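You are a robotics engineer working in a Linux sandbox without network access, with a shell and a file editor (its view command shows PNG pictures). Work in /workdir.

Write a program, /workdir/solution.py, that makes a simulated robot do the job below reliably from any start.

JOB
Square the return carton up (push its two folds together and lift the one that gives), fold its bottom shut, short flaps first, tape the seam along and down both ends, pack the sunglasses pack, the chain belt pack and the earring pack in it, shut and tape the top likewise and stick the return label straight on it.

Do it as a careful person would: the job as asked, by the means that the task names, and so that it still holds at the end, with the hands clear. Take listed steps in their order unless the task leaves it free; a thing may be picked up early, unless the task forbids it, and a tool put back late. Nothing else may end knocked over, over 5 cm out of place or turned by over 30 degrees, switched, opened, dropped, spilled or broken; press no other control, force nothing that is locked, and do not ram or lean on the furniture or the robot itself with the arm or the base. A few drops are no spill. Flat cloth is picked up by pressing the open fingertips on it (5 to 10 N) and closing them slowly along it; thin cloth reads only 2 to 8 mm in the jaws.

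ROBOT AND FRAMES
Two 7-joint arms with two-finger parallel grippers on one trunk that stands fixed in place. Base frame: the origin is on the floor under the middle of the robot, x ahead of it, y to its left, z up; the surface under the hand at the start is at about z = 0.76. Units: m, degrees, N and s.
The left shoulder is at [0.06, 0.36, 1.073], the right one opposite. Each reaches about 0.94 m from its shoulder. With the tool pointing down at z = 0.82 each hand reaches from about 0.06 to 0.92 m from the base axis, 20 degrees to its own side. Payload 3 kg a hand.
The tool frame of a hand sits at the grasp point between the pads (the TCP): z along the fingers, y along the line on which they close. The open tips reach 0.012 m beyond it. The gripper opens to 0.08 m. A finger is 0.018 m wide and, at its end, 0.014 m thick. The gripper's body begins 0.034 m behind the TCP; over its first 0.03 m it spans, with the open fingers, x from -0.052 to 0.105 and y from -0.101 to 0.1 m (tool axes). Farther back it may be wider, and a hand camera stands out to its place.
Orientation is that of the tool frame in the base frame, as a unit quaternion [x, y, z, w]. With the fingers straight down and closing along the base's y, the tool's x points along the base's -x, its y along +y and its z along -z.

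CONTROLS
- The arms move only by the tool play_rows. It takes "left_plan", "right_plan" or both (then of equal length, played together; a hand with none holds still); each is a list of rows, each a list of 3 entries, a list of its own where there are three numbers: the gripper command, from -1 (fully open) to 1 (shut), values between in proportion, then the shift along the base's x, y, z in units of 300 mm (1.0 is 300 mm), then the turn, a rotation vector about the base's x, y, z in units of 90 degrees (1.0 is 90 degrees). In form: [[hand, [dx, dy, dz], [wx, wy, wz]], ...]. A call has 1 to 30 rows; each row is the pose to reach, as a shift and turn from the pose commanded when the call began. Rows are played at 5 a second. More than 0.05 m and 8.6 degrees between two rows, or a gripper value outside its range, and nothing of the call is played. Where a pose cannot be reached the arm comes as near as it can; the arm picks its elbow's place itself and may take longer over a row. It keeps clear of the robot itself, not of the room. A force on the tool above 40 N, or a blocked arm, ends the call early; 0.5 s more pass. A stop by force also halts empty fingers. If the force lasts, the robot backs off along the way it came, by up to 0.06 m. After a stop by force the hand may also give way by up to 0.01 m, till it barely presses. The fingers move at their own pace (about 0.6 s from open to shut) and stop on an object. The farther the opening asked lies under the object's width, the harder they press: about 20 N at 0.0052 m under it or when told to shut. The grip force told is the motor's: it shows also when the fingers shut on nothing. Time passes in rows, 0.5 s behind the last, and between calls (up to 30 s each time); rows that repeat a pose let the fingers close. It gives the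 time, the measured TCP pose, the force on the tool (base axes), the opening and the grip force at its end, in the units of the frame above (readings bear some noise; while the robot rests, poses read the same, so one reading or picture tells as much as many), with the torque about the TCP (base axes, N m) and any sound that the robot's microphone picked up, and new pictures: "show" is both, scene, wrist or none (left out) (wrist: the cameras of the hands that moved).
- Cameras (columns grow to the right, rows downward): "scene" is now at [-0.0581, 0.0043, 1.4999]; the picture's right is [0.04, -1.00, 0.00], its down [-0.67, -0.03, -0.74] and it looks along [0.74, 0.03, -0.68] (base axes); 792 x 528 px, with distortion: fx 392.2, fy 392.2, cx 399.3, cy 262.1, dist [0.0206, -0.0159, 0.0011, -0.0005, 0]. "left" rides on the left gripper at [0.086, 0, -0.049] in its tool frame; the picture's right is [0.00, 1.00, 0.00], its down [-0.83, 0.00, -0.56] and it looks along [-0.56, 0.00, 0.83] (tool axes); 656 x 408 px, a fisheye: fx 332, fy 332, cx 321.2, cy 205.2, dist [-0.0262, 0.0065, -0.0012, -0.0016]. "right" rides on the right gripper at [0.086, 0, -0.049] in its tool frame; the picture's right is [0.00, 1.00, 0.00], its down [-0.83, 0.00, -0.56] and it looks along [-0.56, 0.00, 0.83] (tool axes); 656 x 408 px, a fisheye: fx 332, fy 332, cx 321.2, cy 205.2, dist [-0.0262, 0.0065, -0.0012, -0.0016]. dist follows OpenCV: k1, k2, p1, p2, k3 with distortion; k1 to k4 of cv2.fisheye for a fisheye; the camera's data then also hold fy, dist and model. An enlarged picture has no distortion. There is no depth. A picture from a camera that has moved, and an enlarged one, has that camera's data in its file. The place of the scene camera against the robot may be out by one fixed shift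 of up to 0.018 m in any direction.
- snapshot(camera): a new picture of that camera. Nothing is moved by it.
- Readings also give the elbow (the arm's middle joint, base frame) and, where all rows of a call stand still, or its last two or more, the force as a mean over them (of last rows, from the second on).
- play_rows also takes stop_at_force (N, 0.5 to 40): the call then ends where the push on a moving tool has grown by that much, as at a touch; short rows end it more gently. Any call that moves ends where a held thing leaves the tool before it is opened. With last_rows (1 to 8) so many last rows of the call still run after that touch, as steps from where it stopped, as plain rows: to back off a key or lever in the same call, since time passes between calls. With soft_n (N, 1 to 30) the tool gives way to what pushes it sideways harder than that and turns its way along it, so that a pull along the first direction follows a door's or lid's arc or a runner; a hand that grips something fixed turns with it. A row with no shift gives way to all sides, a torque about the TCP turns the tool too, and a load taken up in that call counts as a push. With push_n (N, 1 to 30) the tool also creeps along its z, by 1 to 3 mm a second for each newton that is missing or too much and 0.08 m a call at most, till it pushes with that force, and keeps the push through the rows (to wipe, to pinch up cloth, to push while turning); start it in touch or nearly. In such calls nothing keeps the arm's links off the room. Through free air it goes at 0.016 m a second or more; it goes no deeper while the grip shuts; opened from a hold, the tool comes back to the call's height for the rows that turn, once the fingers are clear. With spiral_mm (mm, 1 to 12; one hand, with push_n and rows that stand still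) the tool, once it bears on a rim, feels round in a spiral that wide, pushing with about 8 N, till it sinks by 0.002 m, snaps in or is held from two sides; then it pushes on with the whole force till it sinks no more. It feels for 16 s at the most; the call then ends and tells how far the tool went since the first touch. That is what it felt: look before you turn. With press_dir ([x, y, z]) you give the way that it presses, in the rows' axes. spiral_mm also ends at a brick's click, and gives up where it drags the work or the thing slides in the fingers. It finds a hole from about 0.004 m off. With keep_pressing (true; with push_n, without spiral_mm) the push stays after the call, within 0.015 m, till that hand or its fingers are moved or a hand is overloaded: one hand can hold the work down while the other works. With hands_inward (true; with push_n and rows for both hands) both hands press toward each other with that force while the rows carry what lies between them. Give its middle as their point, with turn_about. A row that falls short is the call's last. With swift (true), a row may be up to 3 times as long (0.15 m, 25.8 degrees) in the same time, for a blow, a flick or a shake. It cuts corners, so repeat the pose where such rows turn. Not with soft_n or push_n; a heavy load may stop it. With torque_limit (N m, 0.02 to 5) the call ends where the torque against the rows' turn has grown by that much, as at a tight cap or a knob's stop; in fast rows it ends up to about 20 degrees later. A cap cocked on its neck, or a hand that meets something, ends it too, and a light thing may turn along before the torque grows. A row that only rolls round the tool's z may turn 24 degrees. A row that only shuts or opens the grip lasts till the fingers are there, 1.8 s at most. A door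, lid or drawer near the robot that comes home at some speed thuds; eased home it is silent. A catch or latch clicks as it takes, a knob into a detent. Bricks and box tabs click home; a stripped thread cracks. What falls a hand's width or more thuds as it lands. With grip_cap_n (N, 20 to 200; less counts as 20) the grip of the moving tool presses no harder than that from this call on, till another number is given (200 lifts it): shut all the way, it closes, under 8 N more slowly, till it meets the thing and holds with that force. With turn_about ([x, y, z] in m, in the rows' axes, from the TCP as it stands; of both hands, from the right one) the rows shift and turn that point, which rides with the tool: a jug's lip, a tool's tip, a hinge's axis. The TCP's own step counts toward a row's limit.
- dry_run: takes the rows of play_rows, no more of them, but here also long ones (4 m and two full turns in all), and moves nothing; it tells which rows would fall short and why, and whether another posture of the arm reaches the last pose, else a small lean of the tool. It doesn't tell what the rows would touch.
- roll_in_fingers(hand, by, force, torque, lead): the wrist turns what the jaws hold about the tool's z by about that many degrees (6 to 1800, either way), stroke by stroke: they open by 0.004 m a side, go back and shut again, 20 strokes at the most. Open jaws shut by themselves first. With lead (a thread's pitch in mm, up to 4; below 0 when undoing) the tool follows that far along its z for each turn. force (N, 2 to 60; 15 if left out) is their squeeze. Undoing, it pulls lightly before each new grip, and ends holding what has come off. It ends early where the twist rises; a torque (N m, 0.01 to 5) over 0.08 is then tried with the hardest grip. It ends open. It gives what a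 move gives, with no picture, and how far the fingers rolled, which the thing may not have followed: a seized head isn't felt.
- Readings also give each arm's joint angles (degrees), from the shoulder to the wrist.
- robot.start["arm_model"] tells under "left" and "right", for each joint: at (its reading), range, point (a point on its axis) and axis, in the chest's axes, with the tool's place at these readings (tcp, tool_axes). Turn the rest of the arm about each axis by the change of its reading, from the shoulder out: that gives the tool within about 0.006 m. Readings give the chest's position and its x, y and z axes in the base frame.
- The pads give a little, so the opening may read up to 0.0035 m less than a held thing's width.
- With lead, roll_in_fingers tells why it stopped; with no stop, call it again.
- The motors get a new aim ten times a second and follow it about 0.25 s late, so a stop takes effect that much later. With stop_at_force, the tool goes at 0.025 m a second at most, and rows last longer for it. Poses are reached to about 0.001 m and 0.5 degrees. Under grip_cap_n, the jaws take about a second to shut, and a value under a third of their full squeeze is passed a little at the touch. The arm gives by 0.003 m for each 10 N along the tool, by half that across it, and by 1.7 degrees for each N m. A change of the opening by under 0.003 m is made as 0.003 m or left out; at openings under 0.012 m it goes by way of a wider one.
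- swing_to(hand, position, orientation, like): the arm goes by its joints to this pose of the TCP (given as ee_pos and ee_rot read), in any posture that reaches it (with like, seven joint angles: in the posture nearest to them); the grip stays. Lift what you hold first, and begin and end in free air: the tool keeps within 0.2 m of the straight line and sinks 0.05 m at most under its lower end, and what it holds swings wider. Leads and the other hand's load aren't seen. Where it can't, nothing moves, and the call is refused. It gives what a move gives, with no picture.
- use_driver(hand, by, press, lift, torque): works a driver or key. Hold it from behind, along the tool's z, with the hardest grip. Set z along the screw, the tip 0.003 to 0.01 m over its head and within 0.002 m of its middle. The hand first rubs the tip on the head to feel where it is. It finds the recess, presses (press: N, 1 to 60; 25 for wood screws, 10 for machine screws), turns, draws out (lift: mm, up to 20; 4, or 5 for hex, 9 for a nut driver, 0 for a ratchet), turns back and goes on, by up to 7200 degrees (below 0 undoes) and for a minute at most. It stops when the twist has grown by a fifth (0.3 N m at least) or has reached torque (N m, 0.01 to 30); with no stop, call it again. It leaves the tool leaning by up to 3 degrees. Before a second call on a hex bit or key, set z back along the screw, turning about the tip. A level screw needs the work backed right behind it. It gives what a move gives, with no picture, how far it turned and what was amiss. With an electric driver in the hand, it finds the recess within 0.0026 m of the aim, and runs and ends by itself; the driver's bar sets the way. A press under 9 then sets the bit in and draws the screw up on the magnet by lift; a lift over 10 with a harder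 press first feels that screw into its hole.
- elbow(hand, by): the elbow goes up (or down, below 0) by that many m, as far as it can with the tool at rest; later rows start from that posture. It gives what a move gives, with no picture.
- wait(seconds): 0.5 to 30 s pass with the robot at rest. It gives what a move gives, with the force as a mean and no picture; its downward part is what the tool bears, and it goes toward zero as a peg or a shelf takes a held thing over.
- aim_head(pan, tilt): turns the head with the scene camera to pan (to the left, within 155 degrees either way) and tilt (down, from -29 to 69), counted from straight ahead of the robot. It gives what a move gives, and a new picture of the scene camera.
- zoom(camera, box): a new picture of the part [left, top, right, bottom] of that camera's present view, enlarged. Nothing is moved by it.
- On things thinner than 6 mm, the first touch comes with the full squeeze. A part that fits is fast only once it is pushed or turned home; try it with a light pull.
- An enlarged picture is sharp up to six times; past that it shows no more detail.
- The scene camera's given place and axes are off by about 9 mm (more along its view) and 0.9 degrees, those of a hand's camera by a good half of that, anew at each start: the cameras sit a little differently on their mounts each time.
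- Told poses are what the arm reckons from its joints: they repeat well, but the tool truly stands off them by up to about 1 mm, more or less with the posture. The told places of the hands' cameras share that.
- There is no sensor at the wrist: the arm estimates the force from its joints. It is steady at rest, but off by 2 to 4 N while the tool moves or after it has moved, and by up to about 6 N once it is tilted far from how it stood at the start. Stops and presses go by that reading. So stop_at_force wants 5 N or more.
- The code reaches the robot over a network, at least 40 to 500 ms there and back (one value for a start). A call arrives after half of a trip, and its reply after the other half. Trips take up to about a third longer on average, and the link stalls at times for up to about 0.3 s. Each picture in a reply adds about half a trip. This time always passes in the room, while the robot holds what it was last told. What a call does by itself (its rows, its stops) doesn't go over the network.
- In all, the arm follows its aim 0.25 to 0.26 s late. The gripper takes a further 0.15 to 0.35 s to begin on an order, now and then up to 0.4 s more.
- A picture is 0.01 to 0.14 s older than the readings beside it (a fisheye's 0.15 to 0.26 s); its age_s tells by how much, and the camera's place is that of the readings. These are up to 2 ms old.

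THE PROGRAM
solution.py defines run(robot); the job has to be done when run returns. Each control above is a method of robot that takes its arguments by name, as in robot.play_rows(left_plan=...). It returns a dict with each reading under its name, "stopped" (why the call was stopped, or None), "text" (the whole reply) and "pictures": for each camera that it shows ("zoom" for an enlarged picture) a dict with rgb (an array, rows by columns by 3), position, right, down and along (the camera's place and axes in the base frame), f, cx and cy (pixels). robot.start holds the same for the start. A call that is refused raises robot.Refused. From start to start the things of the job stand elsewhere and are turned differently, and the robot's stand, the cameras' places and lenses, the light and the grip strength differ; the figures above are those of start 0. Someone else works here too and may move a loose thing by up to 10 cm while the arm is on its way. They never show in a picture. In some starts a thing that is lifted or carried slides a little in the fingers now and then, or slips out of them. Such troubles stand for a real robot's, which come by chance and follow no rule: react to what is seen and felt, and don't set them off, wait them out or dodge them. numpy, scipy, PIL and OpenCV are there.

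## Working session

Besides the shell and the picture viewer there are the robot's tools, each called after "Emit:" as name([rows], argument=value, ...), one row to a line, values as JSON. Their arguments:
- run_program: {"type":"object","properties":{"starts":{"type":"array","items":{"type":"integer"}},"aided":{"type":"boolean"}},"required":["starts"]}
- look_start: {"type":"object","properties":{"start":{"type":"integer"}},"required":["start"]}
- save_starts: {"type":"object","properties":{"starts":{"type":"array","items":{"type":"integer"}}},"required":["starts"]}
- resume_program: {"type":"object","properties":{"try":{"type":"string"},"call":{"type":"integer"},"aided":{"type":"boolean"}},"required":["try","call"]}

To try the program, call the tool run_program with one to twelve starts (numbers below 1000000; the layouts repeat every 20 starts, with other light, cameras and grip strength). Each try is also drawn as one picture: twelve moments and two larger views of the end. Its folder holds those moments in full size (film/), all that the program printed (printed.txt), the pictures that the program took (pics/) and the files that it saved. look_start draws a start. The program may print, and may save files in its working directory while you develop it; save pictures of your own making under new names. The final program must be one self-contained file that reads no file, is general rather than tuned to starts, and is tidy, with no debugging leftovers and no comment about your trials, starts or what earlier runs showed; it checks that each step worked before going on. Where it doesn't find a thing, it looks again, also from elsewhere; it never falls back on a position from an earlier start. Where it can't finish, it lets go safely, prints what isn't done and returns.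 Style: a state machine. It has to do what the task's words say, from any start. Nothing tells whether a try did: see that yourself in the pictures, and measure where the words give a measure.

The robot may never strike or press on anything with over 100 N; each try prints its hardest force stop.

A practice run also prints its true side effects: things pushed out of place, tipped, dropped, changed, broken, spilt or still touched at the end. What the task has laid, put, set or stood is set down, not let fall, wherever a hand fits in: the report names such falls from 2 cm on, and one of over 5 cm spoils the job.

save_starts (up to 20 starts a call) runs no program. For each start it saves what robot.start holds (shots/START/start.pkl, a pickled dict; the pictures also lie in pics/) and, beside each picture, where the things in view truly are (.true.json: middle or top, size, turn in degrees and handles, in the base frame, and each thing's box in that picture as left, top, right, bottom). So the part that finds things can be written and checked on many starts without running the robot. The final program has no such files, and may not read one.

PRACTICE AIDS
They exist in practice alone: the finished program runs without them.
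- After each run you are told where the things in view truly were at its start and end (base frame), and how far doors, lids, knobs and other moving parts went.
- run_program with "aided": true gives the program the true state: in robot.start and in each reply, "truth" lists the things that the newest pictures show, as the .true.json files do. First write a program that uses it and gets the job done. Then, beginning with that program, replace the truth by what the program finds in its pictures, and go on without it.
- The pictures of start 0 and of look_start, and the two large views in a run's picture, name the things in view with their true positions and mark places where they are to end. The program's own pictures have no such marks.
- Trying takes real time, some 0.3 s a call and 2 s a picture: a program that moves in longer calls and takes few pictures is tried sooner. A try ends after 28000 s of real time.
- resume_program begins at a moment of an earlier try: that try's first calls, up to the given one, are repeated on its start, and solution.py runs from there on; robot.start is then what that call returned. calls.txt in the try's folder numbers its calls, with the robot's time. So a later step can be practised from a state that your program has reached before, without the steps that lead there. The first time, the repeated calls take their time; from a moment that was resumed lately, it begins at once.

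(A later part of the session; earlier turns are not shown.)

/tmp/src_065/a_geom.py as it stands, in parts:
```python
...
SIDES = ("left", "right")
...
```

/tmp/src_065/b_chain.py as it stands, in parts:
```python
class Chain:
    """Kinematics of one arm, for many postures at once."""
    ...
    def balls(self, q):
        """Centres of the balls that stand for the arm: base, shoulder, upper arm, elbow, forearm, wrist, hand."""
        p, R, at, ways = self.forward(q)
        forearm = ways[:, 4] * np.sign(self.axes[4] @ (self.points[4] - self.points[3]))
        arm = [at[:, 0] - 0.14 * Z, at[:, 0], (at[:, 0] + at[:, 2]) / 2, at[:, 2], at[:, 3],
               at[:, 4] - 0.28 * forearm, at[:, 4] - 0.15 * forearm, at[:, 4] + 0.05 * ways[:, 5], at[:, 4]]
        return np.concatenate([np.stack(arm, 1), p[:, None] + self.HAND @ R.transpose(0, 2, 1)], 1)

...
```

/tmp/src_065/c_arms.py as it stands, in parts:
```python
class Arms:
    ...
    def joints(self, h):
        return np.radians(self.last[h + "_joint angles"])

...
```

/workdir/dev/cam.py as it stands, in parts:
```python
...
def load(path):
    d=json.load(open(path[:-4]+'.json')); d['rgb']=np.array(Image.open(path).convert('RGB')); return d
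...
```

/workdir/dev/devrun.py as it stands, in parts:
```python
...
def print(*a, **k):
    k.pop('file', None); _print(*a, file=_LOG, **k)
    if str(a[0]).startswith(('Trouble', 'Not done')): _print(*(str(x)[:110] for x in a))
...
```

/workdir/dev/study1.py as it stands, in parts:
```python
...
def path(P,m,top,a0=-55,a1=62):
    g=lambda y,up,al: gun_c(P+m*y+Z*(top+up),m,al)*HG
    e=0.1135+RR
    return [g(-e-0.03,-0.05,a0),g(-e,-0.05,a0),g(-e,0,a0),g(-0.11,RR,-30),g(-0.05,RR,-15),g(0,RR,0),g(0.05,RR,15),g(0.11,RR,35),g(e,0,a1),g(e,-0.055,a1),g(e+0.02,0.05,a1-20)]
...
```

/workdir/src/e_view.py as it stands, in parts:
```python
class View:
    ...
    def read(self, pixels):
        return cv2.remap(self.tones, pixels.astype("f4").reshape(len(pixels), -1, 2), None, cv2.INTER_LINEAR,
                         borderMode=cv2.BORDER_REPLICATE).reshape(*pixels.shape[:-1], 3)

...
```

```bash
cd /workdir && ls runs | tail -15 && cat dev/devrun.py | head -120 && grep -n -B6 -A12 "fell short" runs/066*60*/log.txt | cut -c1-200 | head -90
```

```text
065_start56
065_start58
065_start59
066_start60
066_start62
066_start63
066_start64
066_start66
066_start67
066_start68
066_start72
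066_start73
066_start75
066_start77
066_start78


import pickle, time as _time, traceback
_T0 = _time.time()
_LOG = open('log.txt', 'w', buffering=1); _print = print; _JOINTS = open('joints.txt', 'w', buffering=1)
def print(*a, **k):
    k.pop('file', None); _print(*a, file=_LOG, **k)
    if str(a[0]).startswith(('Trouble', 'Not done')): _print(*(str(x)[:110] for x in a))
TRUTH, NEW, HOOK = {}, {}, {}
def short(T):
    d = {k.replace(' flap','').replace('bottom','b').replace('top','t').replace(' wall','W').replace('left','L').replace('right','R').replace('front','F').replace('back','B').replace(' ',''): t['now'] for k, t in T.items() if 'now' in t}
    return ' '.join(f'{k}={d[k]:.0f}' for k in sorted(d) if abs(d[k]) > 2.5 and k not in ('BW', 'RW') and (k == 'LW' or k[1] == JOB.end[0]))
def versus(name, pose):
    key = {'flat carton': 'return carton', 'carton': 'return carton', 'gun': 'blue tape gun', 'label': 'return label'}.get(name, name + ' pack')
    if key not in NEW: return ''
    c = NEW[key]; P = np.array(c['centre']); yaw = c['yaw'] + 90 * (name in PACKS or name == 'label'); extra = f" tilt {c['tilt']}" * bool(c['tilt'] and name != 'carton')
    if name == 'flat carton': P = P + 0.08 * heading(yaw)
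    if name == 'carton':
        s = 1 if heading(yaw + 90) @ (pose.p - P) > 0 else -1
        P = P + 0.08175 * heading(yaw + s * TRUTH.get('left wall', {'now': 90})['now']); extra = ' ' + short(NEW)
    return f"err {np.round((pose.p - P)[:2] * 1000, 1)} {wrap(pose.yaw - yaw, 180):.1f}{extra}"
class Counted:
    def __init__(self, robot, n): self.r, self.n, self.start, self.Refused = robot, n, robot.start, robot.Refused
    def __getattr__(self, k):
        def f(**kw):
            self.n += 1
            try: r = getattr(self.r, k)(**kw)
            except self.Refused as e: self.n -= 1; print('   refused', k, str(e)[:80]); raise
            if k in ('play_rows', 'swing_to'): NEW.clear()
            new = {t['name'].replace('return carton ', ''): t for t in r.get('truth') or []}
            if k in ('zoom', 'snapshot'): NEW.update(new); TRUTH.update(new)
            if 'time' in r: _print(self.n, k, r['time'], *(f"| {h[0]} {np.round(r[h + '_ee_pos'], 3)} F{r[h + '_ft_force']} o{r[h + '_opening'] * 1000:.1f}/{r[h + '_gripper_force']:.0f} q{r[h + '_joint angles']}" for h in SIDES), r.get('heard') or '', file=_JOINTS)
            if r.get('stopped'): print('   ! stopped', self.n, k, str(r['stopped'])[:150])
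            if k in ('zoom', 'snapshot'): pickle.dump(({a: b for a, b in {**JOB.arms.last, **r}.items() if a not in ('pictures', 'text')}, {c: {a: b for a, b in p.items() if a != 'rgb'} for c, p in r['pictures'].items()}), open(f'shot_{self.n:03d}.pkl', 'wb'))
            return r
        return f
def spy(cls, name, say):
    old = getattr(cls, name)
    def new(self, *a, **k):
        was = dict(JOB.at); t = _time.process_time(); r = old(self, *a, **k)
        print(f'    {JOB.arms.robot.n} {name}', say(self, r, was, *a), *[f'cpu {_time.process_time() - t:.0f}'] * (_time.process_time() - t > 5)); return r
    setattr(cls, name, new)
_nearby = Eyes.nearby
def nearby(self, name, views):
    self.seen = _nearby(self, name, views); return self.seen
Eyes.nearby = nearby
def say_locate(E, r, was, name, *a):
    m, s = E.__dict__.pop('seen'); p = s.pose
    return (f"{name} {m:.2f}{'' if r else ' NO'} {np.round(p.p[:2], 3)} {p.yaw:.0f} off {np.round((p.p - was[name].p)[:2] * 1000)} {wrap(p.yaw - was[name].yaw):.0f} "
            + (f'{np.round(s.values[3:]).astype(int)} ' if name == 'carton' else '') + versus(name, p))
spy(Eyes, 'locate', say_locate)
spy(Eyes, 'anywhere', lambda E, r, was, name, *a: f"{name} {r[0]:.2f} {np.round(r[1].pose.p, 3)} {r[1].pose.yaw:.0f} {versus(name, r[1].pose)}")
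spy(Eyes, 'calibrate', lambda E, r, was, *a: ' '.join(f'{n[:4]} {versus(n, p)}' for n, p in E.at.items()))
for _n in ('taped', 'inside', 'paper', 'recover'): spy(Eyes, _n, lambda E, r, was, *a: f"{np.round(r * 1, 4) if r is not None else r} {E.__dict__.pop('said', '')}")
_best = best
def best(*a):
    r = _best(*a); JOB.eyes.said = f'{r[0]:.2f} {np.round(r[1].values[:3], 3)}'; return r
def dump(job, state, n):
    d = {k: v for k, v in job.__dict__.items() if k not in ('arms', 'eyes')}
    a = {k: job.arms.__dict__[k] for k in ('aim', 'load', 'obstacles')}
    e = {k: v for k, v in job.eyes.__dict__.items() if k not in ('arms', 'scene', 'seen')}
    class P(pickle.Pickler):
        def persistent_id(self, o): return ('Pose', o.__dict__) if isinstance(o, Pose) else ('Carried', tuple(o)) if isinstance(o, Carried) else None
    with open(f'state_{n}.pkl', 'wb') as f: P(f).dump((state, d, a, e, job.arms.robot.start0))
def undump(path):
    class U(pickle.Unpickler):
        def persistent_load(self, pid):
            if pid[0] == 'Carried': return Carried(*pid[1])
            o = object.__new__(Pose); o.__dict__.update(pid[1]); return o
    return U(open(path, 'rb')).load()
STATES = 'survey review give_up make_room square check_square align turn_round flip check_flip fold_short fold_long spread hold_shut run_gun check_gun fetch_gun right_gun check_tape pack peel stick smooth check_label'.split()
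def logged(state):
    old = getattr(Job, state)
    def new(job):
        R = job.arms.robot
        if FIRST: return FIRST.pop()
        print(f"== {state} call {R.n} t={job.arms.last['time']} rt={_time.time() - _T0:.0f}"); dump(job, state, R.n)
        if state in STOP.split() and R.n > R.n0: return None
        try: return HOOK.get(state, old)(job)
        except (Trouble, R.Refused) as e: print('   at', '>'.join(f'{f.name}:{f.lineno}' for f in traceback.extract_tb(e.__traceback__)[1:5])); raise
        except Exception as e: traceback.print_exc(limit=-4, file=_LOG); _print('FAILED in', state, repr(e)[:150])
    setattr(Job, state, new)
for _n in STATES: logged(_n)
_run, _init, FIRST = run, Job.__init__, []
def run(robot):
    n, saved = 0, None
    if RESUME:
        state, *saved, start0 = undump(RESUME); n = int(RESUME.split('_')[-1][:-4]); FIRST.append(START or state)
    else:
        scene = robot.start['pictures']['scene']
        start0 = {**{k: robot.start[k] for k in ('arm_model', 'chest position')}, 'pictures': {'scene': {**scene, 'rgb': np.zeros((*scene['rgb'].shape[:2], 0))}}}
    R = Counted(robot, n); R.n0 = n; R.start0 = start0; R.start = {**robot.start, **start0}
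    def init(job, robot):
        global JOB
        JOB = job; _init(job, robot)
        if saved:
            job.__dict__.update(saved[0]); job.arms.__dict__.update(saved[1]); job.eyes.__dict__.update(saved[2]); job.at = job.eyes.at
    Job.__init__ = init
    _run(R)
    print('== END', JOB.todo, f"call {R.n} t={JOB.arms.last['time']} rt={_time.time() - _T0:.0f}")
57-== spread call 230 t=476.5 rt=1306
58-    238 locate carton 0.58 [ 0.644 -0.148] 71 off [0. 0.] -0 [-1  0  1  1  0] err [0.5 0.2] -0.3 LW=90
59-    244 locate carton 0.58 [ 0.642 -0.148] 71 off [-1.  0.] -0 [  0 -47 -47   1   0] err [ 0.1 -0.6] -0.3 LW=90 Lt=-47 Rt=-46
60-== spread call 244 t=502.7 rt=1345
61-    254 locate carton 0.58 [ 0.642 -0.148] 71 off [-1.  0.] 0 [  0 -46 -47   1   0] err [-0.5 -0.5] -0.1 LW=90 Lt=-47 Rt=-46
62-   at spread:1637>both:1454>move:300
63:Trouble in spread: the left hand fell short
64-== review call 255 t=524.3 rt=1368
65-    262 locate carton 0.60 [ 0.641 -0.148] 71 off [-1. -0.] 0 [  0 -46 -47   2  -1] err [-1.1 -0.8] -0.1 Lt=-47
66-    265 locate label 0.64 [0.785 0.259] -3 off [-1. -1.] -0 err [-1.6 -0.2] -0.0
67-    268 locate gun 0.52 [ 0.764 -0.5  ] 14 off [-1.  0.] -0 
68-    271 locate sunglasses 0.53 [0.817 0.085] -8 off [-1. -1.] -0 err [-2.   0.1] -0.1
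69-    274 locate chain belt 0.62 [0.627 0.131] -44 off [-0. -1.] -0 err [-2.4 -1. ] -0.1
70-    277 locate earring 0.63 [0.677 0.277] -52 off [-1. -1.] 0 err [-2.5 -1.1] 0.3
71-== spread call 277 t=535.6 rt=1409
72-    283 locate carton 0.58 [ 0.642 -0.148] 71 off [1. 0.] -0 [  0 -47 -47   1   0] err [-0.4 -0.5] -0.1 LW=90 Lt=-47 Rt=-46
73-    289 locate carton 0.58 [ 0.639 -0.146] 71 off [-3.  2.] 0 [  0 -46 -47 -34 -36] err [-0.3  0.1] -0.0 Bt=-36 Ft=-35 LW=90 Lt=-47 Rt=-46
74-== spread call 289 t=564.7 rt=1438
75-== pack call 289 t=564.7 rt=1438
--
79-    307 locate sunglasses 0.54 [0.82  0.106] -25 off [ 0. -1.] -0 err [-1.3 -0.1] -0.1
80-   ! stopped 311 play_rows stopped in row 4 (left hand): the force on the tool passed its limit at 40 N (the readings are from after the stop); the commanded pose is now the mea
81-   at pack:1811>shove:1419>move:300
82-Trouble in pack: stopped in row 4 (left hand): the force on the tool passed its limit at 40 N (the readings are from after the stop); the commanded pose is now the measured one
83-== review call 311 t=601.1 rt=1486
84-   at review:1336>let_go:1330>move:300
85:Trouble in review: the right hand fell short
86-== review call 313 t=605.1 rt=1491
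87-   at review:1336>let_go:1330>move:300
88:Trouble in review: the left hand fell short
89-== review call 315 t=607.8 rt=1493
90-   at review:1336>let_go:1330>move:300
91:Trouble in review: the left hand fell short
92-== review call 317 t=610.1 rt=1495
93-   at review:1336>let_go:1330>move:300
94:Trouble in review: the left hand fell short
95-== review call 319 t=612.3 rt=1497
96-   at review:1336>let_go:1330>move:300
97:Trouble in review: the left hand fell short
98-== review call 321 t=614.5 rt=1499
99-   at review:1336>let_go:1330>move:300
100:Trouble in review: the left hand fell short
101-== review call 323 t=616.9 rt=1501
102-   at review:1336>let_go:1330>move:300
103:Trouble in review: the left hand fell short
104-== review call 325 t=619.3 rt=1503
105-   at review:1336>let_go:1330>move:300
106:Trouble in review: the left hand fell short
107-== review call 327 t=621.6 rt=1506
108-    333 locate carton 0.57 [ 0.63  -0.112] 49 off [-9. 34.] -22 [  0 -46 -47 -35 -35] err [-0.9 -1.6] 1.0 Lt=-47
109-    336 locate label 0.61 [0.786 0.259] -3 off [ 0. -0.] 0 err [-1.4 -0.3] 0.1
110-    339 locate gun 0.53 [ 0.764 -0.5  ] 14 off [ 0. -0.] -0 
111-    342 locate sunglasses 0.57 [0.82  0.105] -26 off [-0. -1.] -0 err [-2.3 -0.7] -0.5
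112-    345 locate chain belt 0.60 [0.626 0.131] -44 off [-0. -0.] -0 err [-2.5 -1.1] -0.3
113-    348 locate earring 0.63 [0.678 0.277] -52 off [0. 0.] 0 err [-2.3 -1. ] 0.4
114-== pack call 348 t=630.9 rt=1546
115-    353 locate sunglasses 0.53 [0.82  0.106] -25 off [1. 0.] 0 err [-1.7 -0.2] -0.1
116-    361 locate sunglasses 0.54 [0.822 0.107] -41 off [2. 2.] 14 err [-1.6  0.2] -0.1
117-== pack call 361 t=658.3 rt=1571
118-    366 locate sunglasses 0.52 [0.823 0.107] -41 off [0. 0.] 0 err [-1.4  0.5] -0.0
```

```bash
cd /workdir && for d in runs/066_start60 runs/066_start62 runs/066_start75 runs/065_start50; do n=$(grep -A1 "^Trouble in spread" $d/log.txt | tail -1 | awk '{print $4}'); echo "## $d $n"; awk -v n=$n '$1>=n-9 && $1<=n && $2!="zoom" && $2!="snapshot"' $d/joints.txt | cut -c1-300; done; awk '$1>=283 && $1<=287' runs/066_start60/joints.txt | cut -c1-300; awk '$1>=277 && $1<=283' runs/066_start60/joints.txt | cut -c1-300
```

```text
## runs/066_start60 255
246 swing_to 510.2 | l [0.642 0.025 1.167] F[0.7, 0.8, 0.2] o60.0/0 q[60.4, 25.6, -52.1, 84.9, 58.2, 87.1, 77.0] | r [ 0.744 -0.183  1.006] F[0.5, -0.8, -1.1] o60.0/0 q[26.5, 39.6, -20.0, 70.8, 17.8, 80.9, -155.1] 
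247 swing_to 512.5 | l [0.609 0.217 1.614] F[2.1, -1.2, -0.9] o60.0/0 q[48.6, 11.3, -47.1, 38.7, 12.6, 86.5, 76.1] | r [ 0.744 -0.184  1.006] F[0.1, -0.2, -0.9] o60.0/0 q[26.4, 39.6, -20.0, 70.7, 17.8, 80.9, -155.1] 
248 swing_to 515.4 | l [0.581 0.048 1.21 ] F[1.6, 0.3, 0.0] o60.0/0 q[6.1, 17.7, 26.4, 75.5, 3.6, 97.5, 66.0] | r [ 0.744 -0.184  1.006] F[-0.2, 0.4, 0.9] o60.0/0 q[26.4, 39.6, -19.9, 70.7, 17.8, 80.9, -155.1] 
249 swing_to 517.9 | l [ 0.536 -0.018  1.041] F[0.9, 0.5, 0.1] o60.0/0 q[-35.4, 28.4, 81.6, 118.0, -47.4, 51.1, 55.3] | r [ 0.744 -0.184  1.006] F[-0.8, -0.3, 0.6] o60.0/0 q[26.4, 39.6, -19.9, 70.7, 17.8, 80.9, -155.1] 
250 swing_to 519.7 | l [ 0.542 -0.113  1.007] F[1.7, -0.1, 0.8] o60.0/0 q[-10.4, 33.6, 63.5, 109.2, -61.7, 45.5, 65.4] | r [ 0.744 -0.184  1.006] F[-0.4, 0.4, 0.2] o60.0/0 q[26.4, 39.6, -19.9, 70.7, 17.7, 80.9, -155.1] 
251 play_rows 520.6 | l [ 0.543 -0.113  1.008] F[1.2, -1.5, -0.5] o60.0/0 q[-10.5, 33.6, 63.6, 109.1, -61.5, 45.6, 65.3] | r [ 0.744 -0.184  1.006] F[-0.4, 0.2, 0.2] o60.0/0 q[26.4, 39.6, -19.9, 70.7, 17.7, 80.9, -155.1] 
255 play_rows 524.3 | l [ 0.581 -0.127  0.992] F[0.3, -0.9, -0.9] o60.0/0 q[-4.4, 39.9, 58.4, 100.8, -63.5, 47.5, 63.3] | r [ 0.696 -0.168  0.987] F[0.8, -0.1, 0.9] o60.0/0 q[24.4, 30.1, -11.4, 87.5, 11.9, 71.6, -151.1] 
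## runs/066_start62 240
231 swing_to 456.7 | l [0.632 0.006 1.097] F[0.6, -2.7, -0.8] o60.0/0 q[65.7, 28.8, -50.5, 87.1, 43.9, 79.2, 78.8] | r [ 0.706 -0.21   1.006] F[0.0, 0.1, 0.2] o60.0/0 q[35.3, 32.1, -30.3, 85.7, 20.7, 76.3, -158.9] 
232 swing_to 458.7 | l [ 5.99e-01 -1.00e-03  1.10e+00] F[1.1, -0.9, -1.7] o60.0/0 q[38.7, 20.1, -6.8, 86.2, 4.9, 78.4, 77.9] | r [ 0.706 -0.21   1.006] F[0.1, -0.5, 0.0] o60.0/0 q[35.3, 32.0, -30.3, 85.7, 20.7, 76.2, -158.9] 
233 swing_to 460.8 | l [ 0.524 -0.077  1.047] F[0.2, -2.1, -0.1] o60.0/0 q[8.1, 20.6, 35.6, 99.6, 3.8, 64.1, 64.1] | r [ 0.706 -0.21   1.006] F[-0.1, -0.4, -0.5] o60.0/0 q[35.3, 32.0, -30.3, 85.7, 20.7, 76.2, -158.9] 
234 swing_to 462.5 | l [ 0.565 -0.053  1.102] F[-1.8, -2.1, -0.2] o60.0/0 q[-21.0, 14.7, 65.8, 112.3, -37.2, 42.7, 48.1] | r [ 0.706 -0.21   1.006] F[-0.3, -0.2, 0.2] o60.0/0 q[35.3, 32.1, -30.3, 85.7, 20.7, 76.2, -158.9] 
235 swing_to 463.9 | l [ 0.505 -0.136  1.007] F[1.0, -0.4, 1.1] o60.0/0 q[-0.4, 26.1, 54.4, 111.5, -53.3, 41.1, 64.9] | r [ 0.706 -0.21   1.006] F[-0.1, 0.3, -0.3] o60.0/0 q[35.3, 32.0, -30.3, 85.7, 20.7, 76.2, -158.9] 
236 play_rows 464.8 | l [ 0.504 -0.136  1.008] F[1.7, -2.2, 0.8] o60.0/0 q[-0.6, 25.9, 54.6, 111.6, -53.0, 41.1, 64.8] | r [ 0.706 -0.21   1.006] F[0.1, 0.3, -0.4] o60.0/0 q[35.3, 32.1, -30.3, 85.7, 20.7, 76.2, -158.9] 
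240 play_rows 467.4 | l [ 0.544 -0.15   0.991] F[-0.2, -2.3, 0.2] o60.0/0 q[4.3, 33.2, 49.9, 103.3, -56.1, 42.9, 63.2] | r [ 0.659 -0.192  0.987] F[0.1, 0.0, 1.0] o60.0/0 q[40.0, 24.8, -29.8, 99.3, 18.5, 68.8, -156.5] 
## runs/066_start75 448
439 swing_to 902.0 | l [ 0.661 -0.013  1.007] F[-0.8, 0.2, -0.8] o59.7/0 q[62.1, 39.8, -47.9, 85.0, 53.3, 74.2, 73.5] | r [ 0.712 -0.189  1.007] F[-0.7, 0.6, -0.6] o60.0/0 q[32.2, 33.1, -24.8, 82.3, 18.4, 76.7, -156.9] 
440 swing_to 903.5 | l [0.627 0.008 1.106] F[-1.0, 0.0, -1.6] o59.7/0 q[67.8, 26.9, -52.3, 89.1, 44.3, 78.4, 78.6] | r [ 0.713 -0.188  1.006] F[-0.8, -0.8, -1.1] o60.0/0 q[32.1, 33.2, -24.7, 82.3, 18.4, 76.7, -156.9] 
441 swing_to 906.4 | l [0.572 0.007 0.994] F[-0.7, 1.7, -0.1] o59.7/0 q[17.4, 20.2, 16.7, 103.1, 3.4, 62.2, 66.5] | r [ 0.713 -0.189  1.006] F[0.1, 0.5, -0.6] o60.0/0 q[32.1, 33.2, -24.7, 82.3, 18.4, 76.7, -156.9] 
442 swing_to 909.3 | l [ 0.483 -0.091  1.107] F[-0.3, -0.4, -0.2] o59.7/0 q[-34.0, 11.3, 86.0, 117.9, -35.4, 44.2, 53.1] | r [ 0.713 -0.189  1.006] F[-0.1, 0.9, -0.4] o60.0/0 q[32.1, 33.2, -24.7, 82.3, 18.4, 76.7, -156.9] 
443 swing_to 911.1 | l [ 0.511 -0.121  1.008] F[-0.6, 0.9, -0.7] o59.7/0 q[-7.3, 27.9, 60.8, 112.9, -57.2, 42.8, 67.5] | r [ 0.713 -0.189  1.006] F[-0.4, 0.2, -0.6] o60.0/0 q[32.1, 33.2, -24.7, 82.3, 18.4, 76.7, -156.9] 
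444 play_rows 912.1 | l [ 0.511 -0.12   1.008] F[-1.0, 0.4, -0.1] o59.7/0 q[-7.1, 27.9, 60.8, 112.6, -57.0, 43.4, 67.2] | r [ 0.713 -0.188  1.006] F[-1.2, 0.1, -0.3] o60.0/0 q[31.8, 33.4, -24.5, 81.9, 18.7, 77.2, -157.1] 
448 play_rows 915.9 | l [ 0.552 -0.134  0.99 ] F[0.1, -1.7, 0.4] o59.7/0 q[-1.3, 35.1, 55.1, 104.4, -60.1, 45.1, 65.4] | r [ 0.665 -0.172  0.986] F[0.7, -0.8, -0.5] o60.0/0 q[36.1, 26.0, -23.9, 96.2, 16.8, 69.4, -154.9] 
## runs/065_start50 250
241 swing_to 437.4 | l [ 0.659 -0.031  1.107] F[-0.1, 0.6, 1.7] o59.6/0 q[53.3, 32.7, -36.3, 74.7, 41.3, 80.2, 83.5] | r [ 0.592 -0.33   1.01 ] F[-1.8, 0.3, -1.0] o60.1/0 q[49.2, -0.5, -49.2, 130.1, 19.4, 46.7, -82.9] 
242 swing_to 439.7 | l [ 0.604 -0.028  0.992] F[0.2, 2.4, 1.8] o59.6/0 q[19.3, 28.7, 18.1, 90.7, -3.4, 66.3, 70.5] | r [ 0.592 -0.33   1.01 ] F[-1.0, -0.4, -0.8] o60.1/0 q[49.1, -0.5, -49.2, 130.1, 19.4, 46.7, -82.9] 
243 swing_to 441.9 | l [ 0.513 -0.126  1.107] F[-1.4, 2.8, 2.1] o59.6/0 q[-14.2, 22.8, 70.9, 106.8, -45.8, 51.2, 56.4] | r [ 0.592 -0.33   1.01 ] F[-0.6, 1.2, -0.7] o60.1/0 q[49.1, -0.5, -49.2, 130.1, 19.4, 46.7, -82.9] 
244 swing_to 443.1 | l [ 0.541 -0.155  1.008] F[-0.1, 2.6, 1.8] o59.6/0 q[-3.0, 38.7, 61.8, 101.9, -63.9, 50.0, 66.4] | r [ 0.592 -0.33   1.01 ] F[-0.4, 0.2, -1.1] o60.1/0 q[49.1, -0.5, -49.2, 130.2, 19.4, 46.6, -82.9] 
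245 swing_to 445.7 | l [ 0.541 -0.155  1.008] F[0.3, 0.8, 1.4] o59.6/0 q[-3.0, 38.7, 61.7, 101.9, -63.9, 49.9, 66.5] | r [ 0.741 -0.228  1.006] F[-0.6, 0.0, -1.4] o60.1/0 q[26.9, 37.6, -24.4, 75.1, 19.2, 80.0, -159.3] 
246 play_rows 446.5 | l [ 0.541 -0.155  1.008] F[0.1, 0.6, 1.7] o59.6/0 q[-3.0, 38.7, 61.7, 101.9, -63.9, 49.9, 66.5] | r [ 0.741 -0.228  1.006] F[-0.3, 0.6, -1.8] o60.1/0 q[26.9, 37.5, -24.5, 75.3, 19.3, 79.8, -158.8] 
250 play_rows 449.3 | l [ 0.572 -0.167  0.993] F[-2.0, 3.2, -0.3] o59.6/0 q[1.3, 43.8, 58.1, 94.7, -65.0, 51.0, 63.7] | r [ 0.695 -0.211  0.986] F[-1.7, 0.2, 1.3] o60.1/0 q[16.9, 27.6, -6.2, 91.2, 8.5, 70.1, -151.9] 
284 play_rows 559.4 | l [ 0.589 -0.13   0.938] F[0.7, -0.3, -0.3] o60.0/0 q[-0.5, 44.3, 52.7, 99.6, -68.8, 43.5, 66.6] | r [ 0.696 -0.166  0.937] F[-1.4, -0.2, 1.1] o60.0/0 q[1.4, 34.0, 17.3, 90.3, -4.4, 65.0, -142.2] 
285 play_rows 562.1 | l [ 0.513 -0.104  0.897] F[2.8, -3.1, 4.6] o60.0/0 q[-2.8, 37.8, 51.8, 114.9, -75.9, 36.9, 80.0] | r [ 0.767 -0.19   0.896] F[-2.1, 0.7, 5.1] o60.0/0 q[2.3, 49.8, 15.3, 68.9, -6.9, 70.7, -145.2] 
286 play_rows 564.7 | l [ 0.532 -0.109  1.014] F[2.2, -0.1, 0.2] o60.0/0 q[-11.0, 30.0, 63.3, 111.6, -58.7, 43.8, 65.2] | r [ 0.741 -0.182  1.018] F[0.4, 0.4, -1.9] o60.0/0 q[1.3, 38.0, 17.5, 71.2, -5.3, 80.2, -143.7] 
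278 swing_to 550.2 | l [ 0.541 -0.114  1.007] F[2.0, -0.6, -0.2] o60.0/0 q[-9.3, 32.8, 62.3, 109.1, -60.3, 45.4, 65.1] | r [ 0.467 -0.432  1.269] F[1.7, -1.1, 1.4] o60.0/0 q[-9.7, -25.2, -0.3, 115.2, 0.0, 89.7, 0.2] 
279 swing_to 554.5 | l [ 0.541 -0.113  1.008] F[1.1, -0.2, 0.0] o60.0/0 q[-9.4, 32.7, 62.4, 109.2, -60.2, 45.3, 65.0] | r [ 0.743 -0.184  1.006] F[-1.1, 0.2, -0.2] o60.0/0 q[0.3, 39.2, 18.6, 71.3, -5.9, 79.5, -143.7] 
280 play_rows 555.5 | l [ 0.542 -0.113  1.008] F[2.7, -0.6, -0.3] o60.0/0 q[-9.5, 32.5, 62.2, 109.5, -60.8, 44.5, 65.5] | r [ 0.743 -0.183  1.008] F[-1.5, 0.7, 1.3] o60.0/0 q[0.5, 38.9, 18.5, 71.6, -6.1, 79.1, -143.4] 
```

```bash
cd /workdir && grep -n "^255\|^ *255" runs/066_start60/calls.txt | cut -c1-400; cat dev/shots.py | head -50; cat > /tmp/room.py <<'E'
import sys,re,glob,pickle,os
sys.path.insert(0,'/workdir/dev')
exec(''.join(open('/workdir/src/'+f).read() for f in sorted(os.listdir('/workdir/src'))))
st=pickle.load(open('/workdir/shots/0/start.pkl','rb'))
C={h:Chain(st['arm_model'][h],np.array([0,0,1.073])) for h in SIDES}
names='base sh up up2 elb fa1 fa2 wr1 wr2 h21 h14 hy+ hy- h7 cam f+ f-'.split()
def room(ql,qr):
    a,b=C['left'].balls(np.radians([ql]))[0],C['right'].balls(np.radians([qr]))[0]
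    d=np.linalg.norm(a[:,None]-b[None],axis=2)-Chain.RADII[:,None]-Chain.RADII
    i,j=np.unravel_index(d.argmin(),d.shape); return d.min(),names[i],names[j]
for d in sorted(glob.glob('/workdir/runs/06[56]_*')):
    L=open(d+'/log.txt').read().split('\n'); marks=[(l.split()[1],int(l.split()[3])) for l in L if l.startswith('== ') and 'END' not in l]
    spans=[(a[1],b[1],b[0]) for a,b in zip(marks,marks[1:]) if a[0]=='spread' and b[1]>a[1]]
    J={}
    for l in open(d+'/joints.txt'):
        q=re.findall(r'q(\[.*?\])',l); J[int(l.split()[0])]=(l.split()[1],[eval(k) for k in q])
    o=[]
    for a,b,nx in spans:
        r=[(room(*J[n][1]),n) for n in range(a+1,b+1) if n in J and J[n][0]=='play_rows']
        m=min(r); o.append(f"{m[0][0]*1000:.0f} {m[0][1]}-{m[0][2]} {'FAIL' if nx=='review' else ''}")
    print(d[-11:],' | '.join(o))
E
python3 /tmp/room.py
```

```text
255:255 524.3 s play_rows
"""views of a dev run by call number"""
import sys,os,glob,pickle,json
import numpy as np, PIL.Image
exec(compile(''.join(open('/workdir/src/'+f).read() for f in sorted(os.listdir('/workdir/src'))),'/tmp/all.py','exec'))
def undump(path):
    class U(pickle.Unpickler):
        def persistent_load(self, pid):
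            if pid[0] == 'Carried': return Carried(*pid[1])
            o = object.__new__(Pose); o.__dict__.update(pid[1]); return o
    return U(open(path, 'rb')).load()
def files(run):
    d=f'/workdir/runs/{run}'; sh=sorted(int(f.split('_')[-1][:-4]) for f in glob.glob(d+'/shot_*.pkl'))
    ps=sorted((f for f in glob.glob(d+'/pics/*.png') if not os.path.basename(f).startswith('000')),key=lambda f:int(os.path.basename(f).split('_')[0]))
    return dict(zip(sh[::-1],ps[::-1]))
class Rb:
    Refused=RuntimeError
def job_at(run,call):
    """job in the last state before the call"""
    d=f'/workdir/runs/{run}'; n=max(k for k in (int(f.split('_')[-1][:-4]) for f in glob.glob(d+'/state_*.pkl')) if k<=call)
    state,j,a,e,s0=undump(f'{d}/state_{n}.pkl'); F=files(run); R=Rb(); R.start={**pickle.load(open(f'{d}/shot_{min(F):03d}.pkl','rb'))[0],**s0}
    job=Job(R); job.__dict__.update(j); job.arms.__dict__.update(a); job.eyes.__dict__.update(e); job.at=job.eyes.at; job.run=run; job.F=F
    return job
def views(job,*calls):
    out=[]
    for c in calls:
        last,pics=pickle.load(open(f'/workdir/runs/{job.run}/shot_{c:03d}.pkl','rb')); job.arms.last=last
        cam,p=next(iter(pics.items())); p['rgb']=np.array(PIL.Image.open(job.F[c]).convert('RGB'))
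        out.append(job.eyes.view(p,'scene' if cam=='zoom' else cam)); out[-1].truth=last.get('truth')
    return out
def draw(V,shapes,blocks,path,w=520,spots=True):
    ims=[]
    for v in V:
        im=v.picture['rgb'].copy()
        for s in shapes:
            solid=[*blocks,*s.blocks()]; pts=s.outline()[0]
            for u in v.project(pts[v.shows(pts,solid)]): cv2.circle(im,tuple(int(round(k)) for k in u),1,(0,255,0),-1)
            if spots and len(s.spots):
                pts=s.points(s.spots); g=v.shows(pts,solid)
                if g.any():
                    px=v.project(pts[g]); L=v.likeness(px[None],s.paints[g])[0]
                    for u,l in zip(px,L): cv2.circle(im,tuple(int(round(k)) for k in u),2,(0,0,255) if l>.5 else (255,0,255),-1)
        ims.append(cv2.resize(im,(w,int(w*.68)),interpolation=cv2.INTER_AREA))
    while len(ims)%3 and len(ims)>3: ims.append(ims[0]*0)
    PIL.Image.fromarray(np.concatenate([np.concatenate(ims[k:k+3],1) for k in range(0,len(ims),3)])).save(path)
065_start41 62 cam-h7  | 53 h21-wr1 
065_start43 62 cam-h7  | 42 h21-wr1 
065_start45 63 cam-h7  | 65 h7-h7 
065_start47 62 cam-h7  | 43 h21-wr1 
065_start49 63 cam-h7  | 66 h7-h7 
065_start50 61 cam-h7  | 49 h21-fa2 FAIL | 46 h21-wr1 
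065_start51 63 cam-h7  | 44 h21-wr1 
065_start52 62 cam-h7  | 42 h21-wr1 
065_start54 62 cam-h7  | 40 h21-wr1 
065_start56 64 cam-h7  | 51 h21-wr1 
065_start58 63 cam-h7  | 52 h21-wr1 
065_start59 126 h7-h7  | 45 h21-wr1 
066_start60 65 cam-h7  | 49 h21-fa2 FAIL | 44 h21-wr1 
066_start62 62 cam-h7  | 37 h21-fa2 FAIL | 44 h21-wr1 
066_start63 61 cam-h7  | 66 h7-h7 
066_start64 62 cam-h7  | 51 h21-wr1 
066_start66 63 cam-h7  | 63 h14-wr1 
066_start67 63 cam-h7  | 52 h21-wr1 
066_start68 126 h7-h7  | 60 h21-wr1 
066_start72 63 cam-h7  | 41 h21-wr1 
066_start73 63 cam-h7  | 49 h21-wr1 
066_start75 62 cam-h7  | 40 h21-fa2 FAIL | 43 h21-wr1 
066_start77 60 cam-h7  | 31 h21-fa2 
066_start78 65 cam-h7  | 51 h21-wr1 
```

```bash
cd /workdir && cat >> /tmp/room.py <<'E'
print()
for d in sorted(glob.glob('/workdir/runs/06[56]_*')):
    L=open(d+'/log.txt').read().split('\n'); marks=[(l.split()[1],int(l.split()[3])) for l in L if l.startswith('== ') and 'END' not in l]
    spans=[(a[1],b[1],b[0]) for a,b in zip(marks,marks[1:]) if a[0]=='spread' and b[1]>a[1]][1:]
    J={}
    for l in open(d+'/joints.txt'):
        q=re.findall(r'q(\[.*?\])',l); J[int(l.split()[0])]=(l.split()[1],[eval(k) for k in q])
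    for a,b,nx in spans:
        n=[n for n in range(a+1,b+1) if n in J and J[n][0]=='play_rows'][-1 if nx=='review' else -3]
        ql,qr=J[n][1]
        A,B=C['left'].balls(np.radians([ql]))[0],C['right'].balls(np.radians([qr]))[0]
        dd=np.linalg.norm(A[:,None]-B[None],axis=2)-Chain.RADII[:,None]-Chain.RADII
        print(d[-11:],'FAIL' if nx=='review' else '    ',np.round(dd[9,5:10]*1000),np.round(dd[7,5:10]*1000),np.round(dd[8,5:10]*1000),np.round(ql).astype(int),np.round(qr).astype(int))
E
python3 /tmp/room.py | tail -29
```

```text
065_start41      [204. 122.  53.  91. 142.] [285. 195.  88. 132. 147.] [280. 199. 108. 150. 177.] [ -1  37  51 109 -67  39  70] [ -19   32   42  102  -16   62 -131]
065_start43      [185. 100.  42.  74. 138.] [248. 158.  57. 101. 130.] [250. 168.  83. 124. 163.] [ 18  29  40 112 -59  38  78] [ -33   14   49  127   -6   52 -142]
065_start45      [269. 180.  79. 122. 139.] [350. 248. 114. 152. 132.] [350. 256. 135. 175. 165.] [  6  37  52 108 -68  43  78] [ 125  -66  -94  113  -59   80 -109]
065_start47      [128.  47.  43.  57. 139.] [196. 124.  77. 112. 170.] [180. 119.  97. 124. 191.] [ 44  31   5 102 -30  29  53] [  33   25  -23  105   17   61 -159]
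065_start49      [261. 174.  77. 120. 139.] [348. 248. 117. 156. 139.] [344. 253. 136. 176. 171.] [ 10  38  48 104 -64  42  73] [ 126  -66  -95  109  -59   81 -110]
065_start50 FAIL [117.  49.  56.  78. 155.] [199. 129.  79. 118. 168.] [183. 127. 103. 136. 196.] [  1  44  58  95 -65  51  64] [  17   28   -6   91    8   70 -152]
065_start50      [160.  81.  46.  75. 142.] [240. 158.  75. 117. 152.] [229. 158.  96. 135. 181.] [  5  50  53  92 -70  48  66] [  -4   32   20   94   -5   64 -145]
065_start51      [130.  49.  44.  58. 140.] [191. 110.  51.  88. 144.] [183. 115.  79. 109. 174.] [ 19  47  45  88 -64  48  70] [  18   20  -11  110   10   59 -159]
065_start52      [135.  56.  42.  64. 140.] [209. 128.  58.  99. 144.] [198. 129.  84. 119. 174.] [ -5  43  56 105 -71  44  70] [  28   32  -12   92   14   65 -151]
065_start54      [138.  59.  40.  65. 138.] [217. 136.  64. 105. 148.] [203. 135.  87. 123. 177.] [ -6  45  57 103 -72  44  66] [  26   34  -11   89   13   66 -150]
065_start56      [200. 117.  51.  89. 141.] [279. 188.  82. 125. 142.] [275. 194. 103. 145. 173.] [ 19  41  42  95 -61  44  73] [ -48   34   62  114  -28   61 -132]
065_start58      [201. 119.  52.  90. 140.] [283. 192.  84. 127. 141.] [278. 196. 104. 147. 172.] [ 13  45  48  94 -67  47  72] [ -44   37   60  109  -29   64 -131]
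065_start59      [129.  48.  45.  57. 140.] [188. 108.  52.  88. 146.] [180. 113.  80. 109. 176.] [ 24  54  46  77 -65  54  69] [   5   20   -1  111    5   59 -160]
066_start60 FAIL [121.  49.  50.  73. 149.] [204. 132.  76. 116. 163.] [186. 128.  99. 133. 191.] [ -4  40  58 101 -64  48  63] [  24   30  -11   88   12   72 -151]
066_start60      [162.  83.  44.  75. 140.] [245. 162.  75. 118. 150.] [234. 161.  96. 135. 179.] [  0  44  53 100 -69  44  67] [   1   34   17   90   -4   65 -142]
066_start62 FAIL [111.  37.  49.  66. 146.] [186. 115.  69. 106. 161.] [170. 112.  94. 124. 188.] [  4  33  50 103 -56  43  63] [  40   25  -30   99   18   69 -156]
066_start62      [166.  85.  44.  74. 140.] [243. 159.  72. 115. 149.] [235. 161.  94. 133. 178.] [  8  38  45 102 -62  39  68] [   0   26   16  103   -1   60 -144]
066_start63      [263. 174.  75. 118. 140.] [338. 237. 105. 144. 128.] [342. 248. 127. 168. 163.] [ 13  31  46 112 -62  39  80] [ 119  -52  -96  123  -49   70 -111]
066_start64      [205. 122.  51.  90. 139.] [284. 192.  81. 125. 137.] [281. 198. 103. 145. 169.] [ 15  42  46  97 -64  45  74] [ -48   35   64  114  -30   62 -130]
066_start66      [232. 147.  64. 106. 139.] [318. 222. 100. 141. 138.] [313. 226. 119. 162. 170.] [ 20  45  45  92 -64  48  74] [ 117  -55  -98  115  -51   74 -120]
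066_start67      [207. 123.  52.  91. 138.] [291. 200.  90. 133. 144.] [284. 202. 108. 151. 174.] [ 12  41  45  98 -63  43  70] [ -38   39   58  105  -29   65 -129]
066_start68      [226. 142.  60. 102. 138.] [311. 215.  94. 136. 135.] [307. 220. 115. 157. 167.] [ 28  44  40  89 -60  48  75] [ 110  -54  -96  121  -51   73 -121]
066_start72      [139.  59.  41.  64. 138.] [216. 135.  62. 103. 146.] [203. 134.  86. 122. 176.] [ -7  44  57 104 -72  44  68] [  27   33  -11   90   13   66 -150]
066_start73      [201. 118.  49.  87. 139.] [280. 189.  81. 124. 140.] [276. 194. 102. 144. 171.] [  6  36  48 106 -64  40  72] [ -29   31   49  108  -20   61 -132]
066_start75 FAIL [115.  40.  47.  66. 144.] [192. 117.  65. 104. 155.] [175. 115.  90. 123. 184.] [ -1  35  55 104 -60  45  65] [  36   26  -24   96   17   69 -155]
066_start75      [166.  85.  43.  73. 139.] [243. 157.  68. 111. 143.] [235. 160.  91. 130. 174.] [  2  40  51 104 -67  42  70] [   0   28   18  100   -3   62 -143]
066_start77      [112.  31.  48.  53. 139.] [168. 117. 116. 137. 211.] [145. 100. 122. 133. 214.] [ 87  51 -45  86  30  36  20] [  33   27  -30  104   19   63 -166]
066_start78      [202. 119.  51.  89. 139.] [283. 193.  85. 128. 142.] [278. 196. 105. 147. 173.] [ 15  44  46  94 -64  46  71] [ -44   37   61  109  -29   64 -132]
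```

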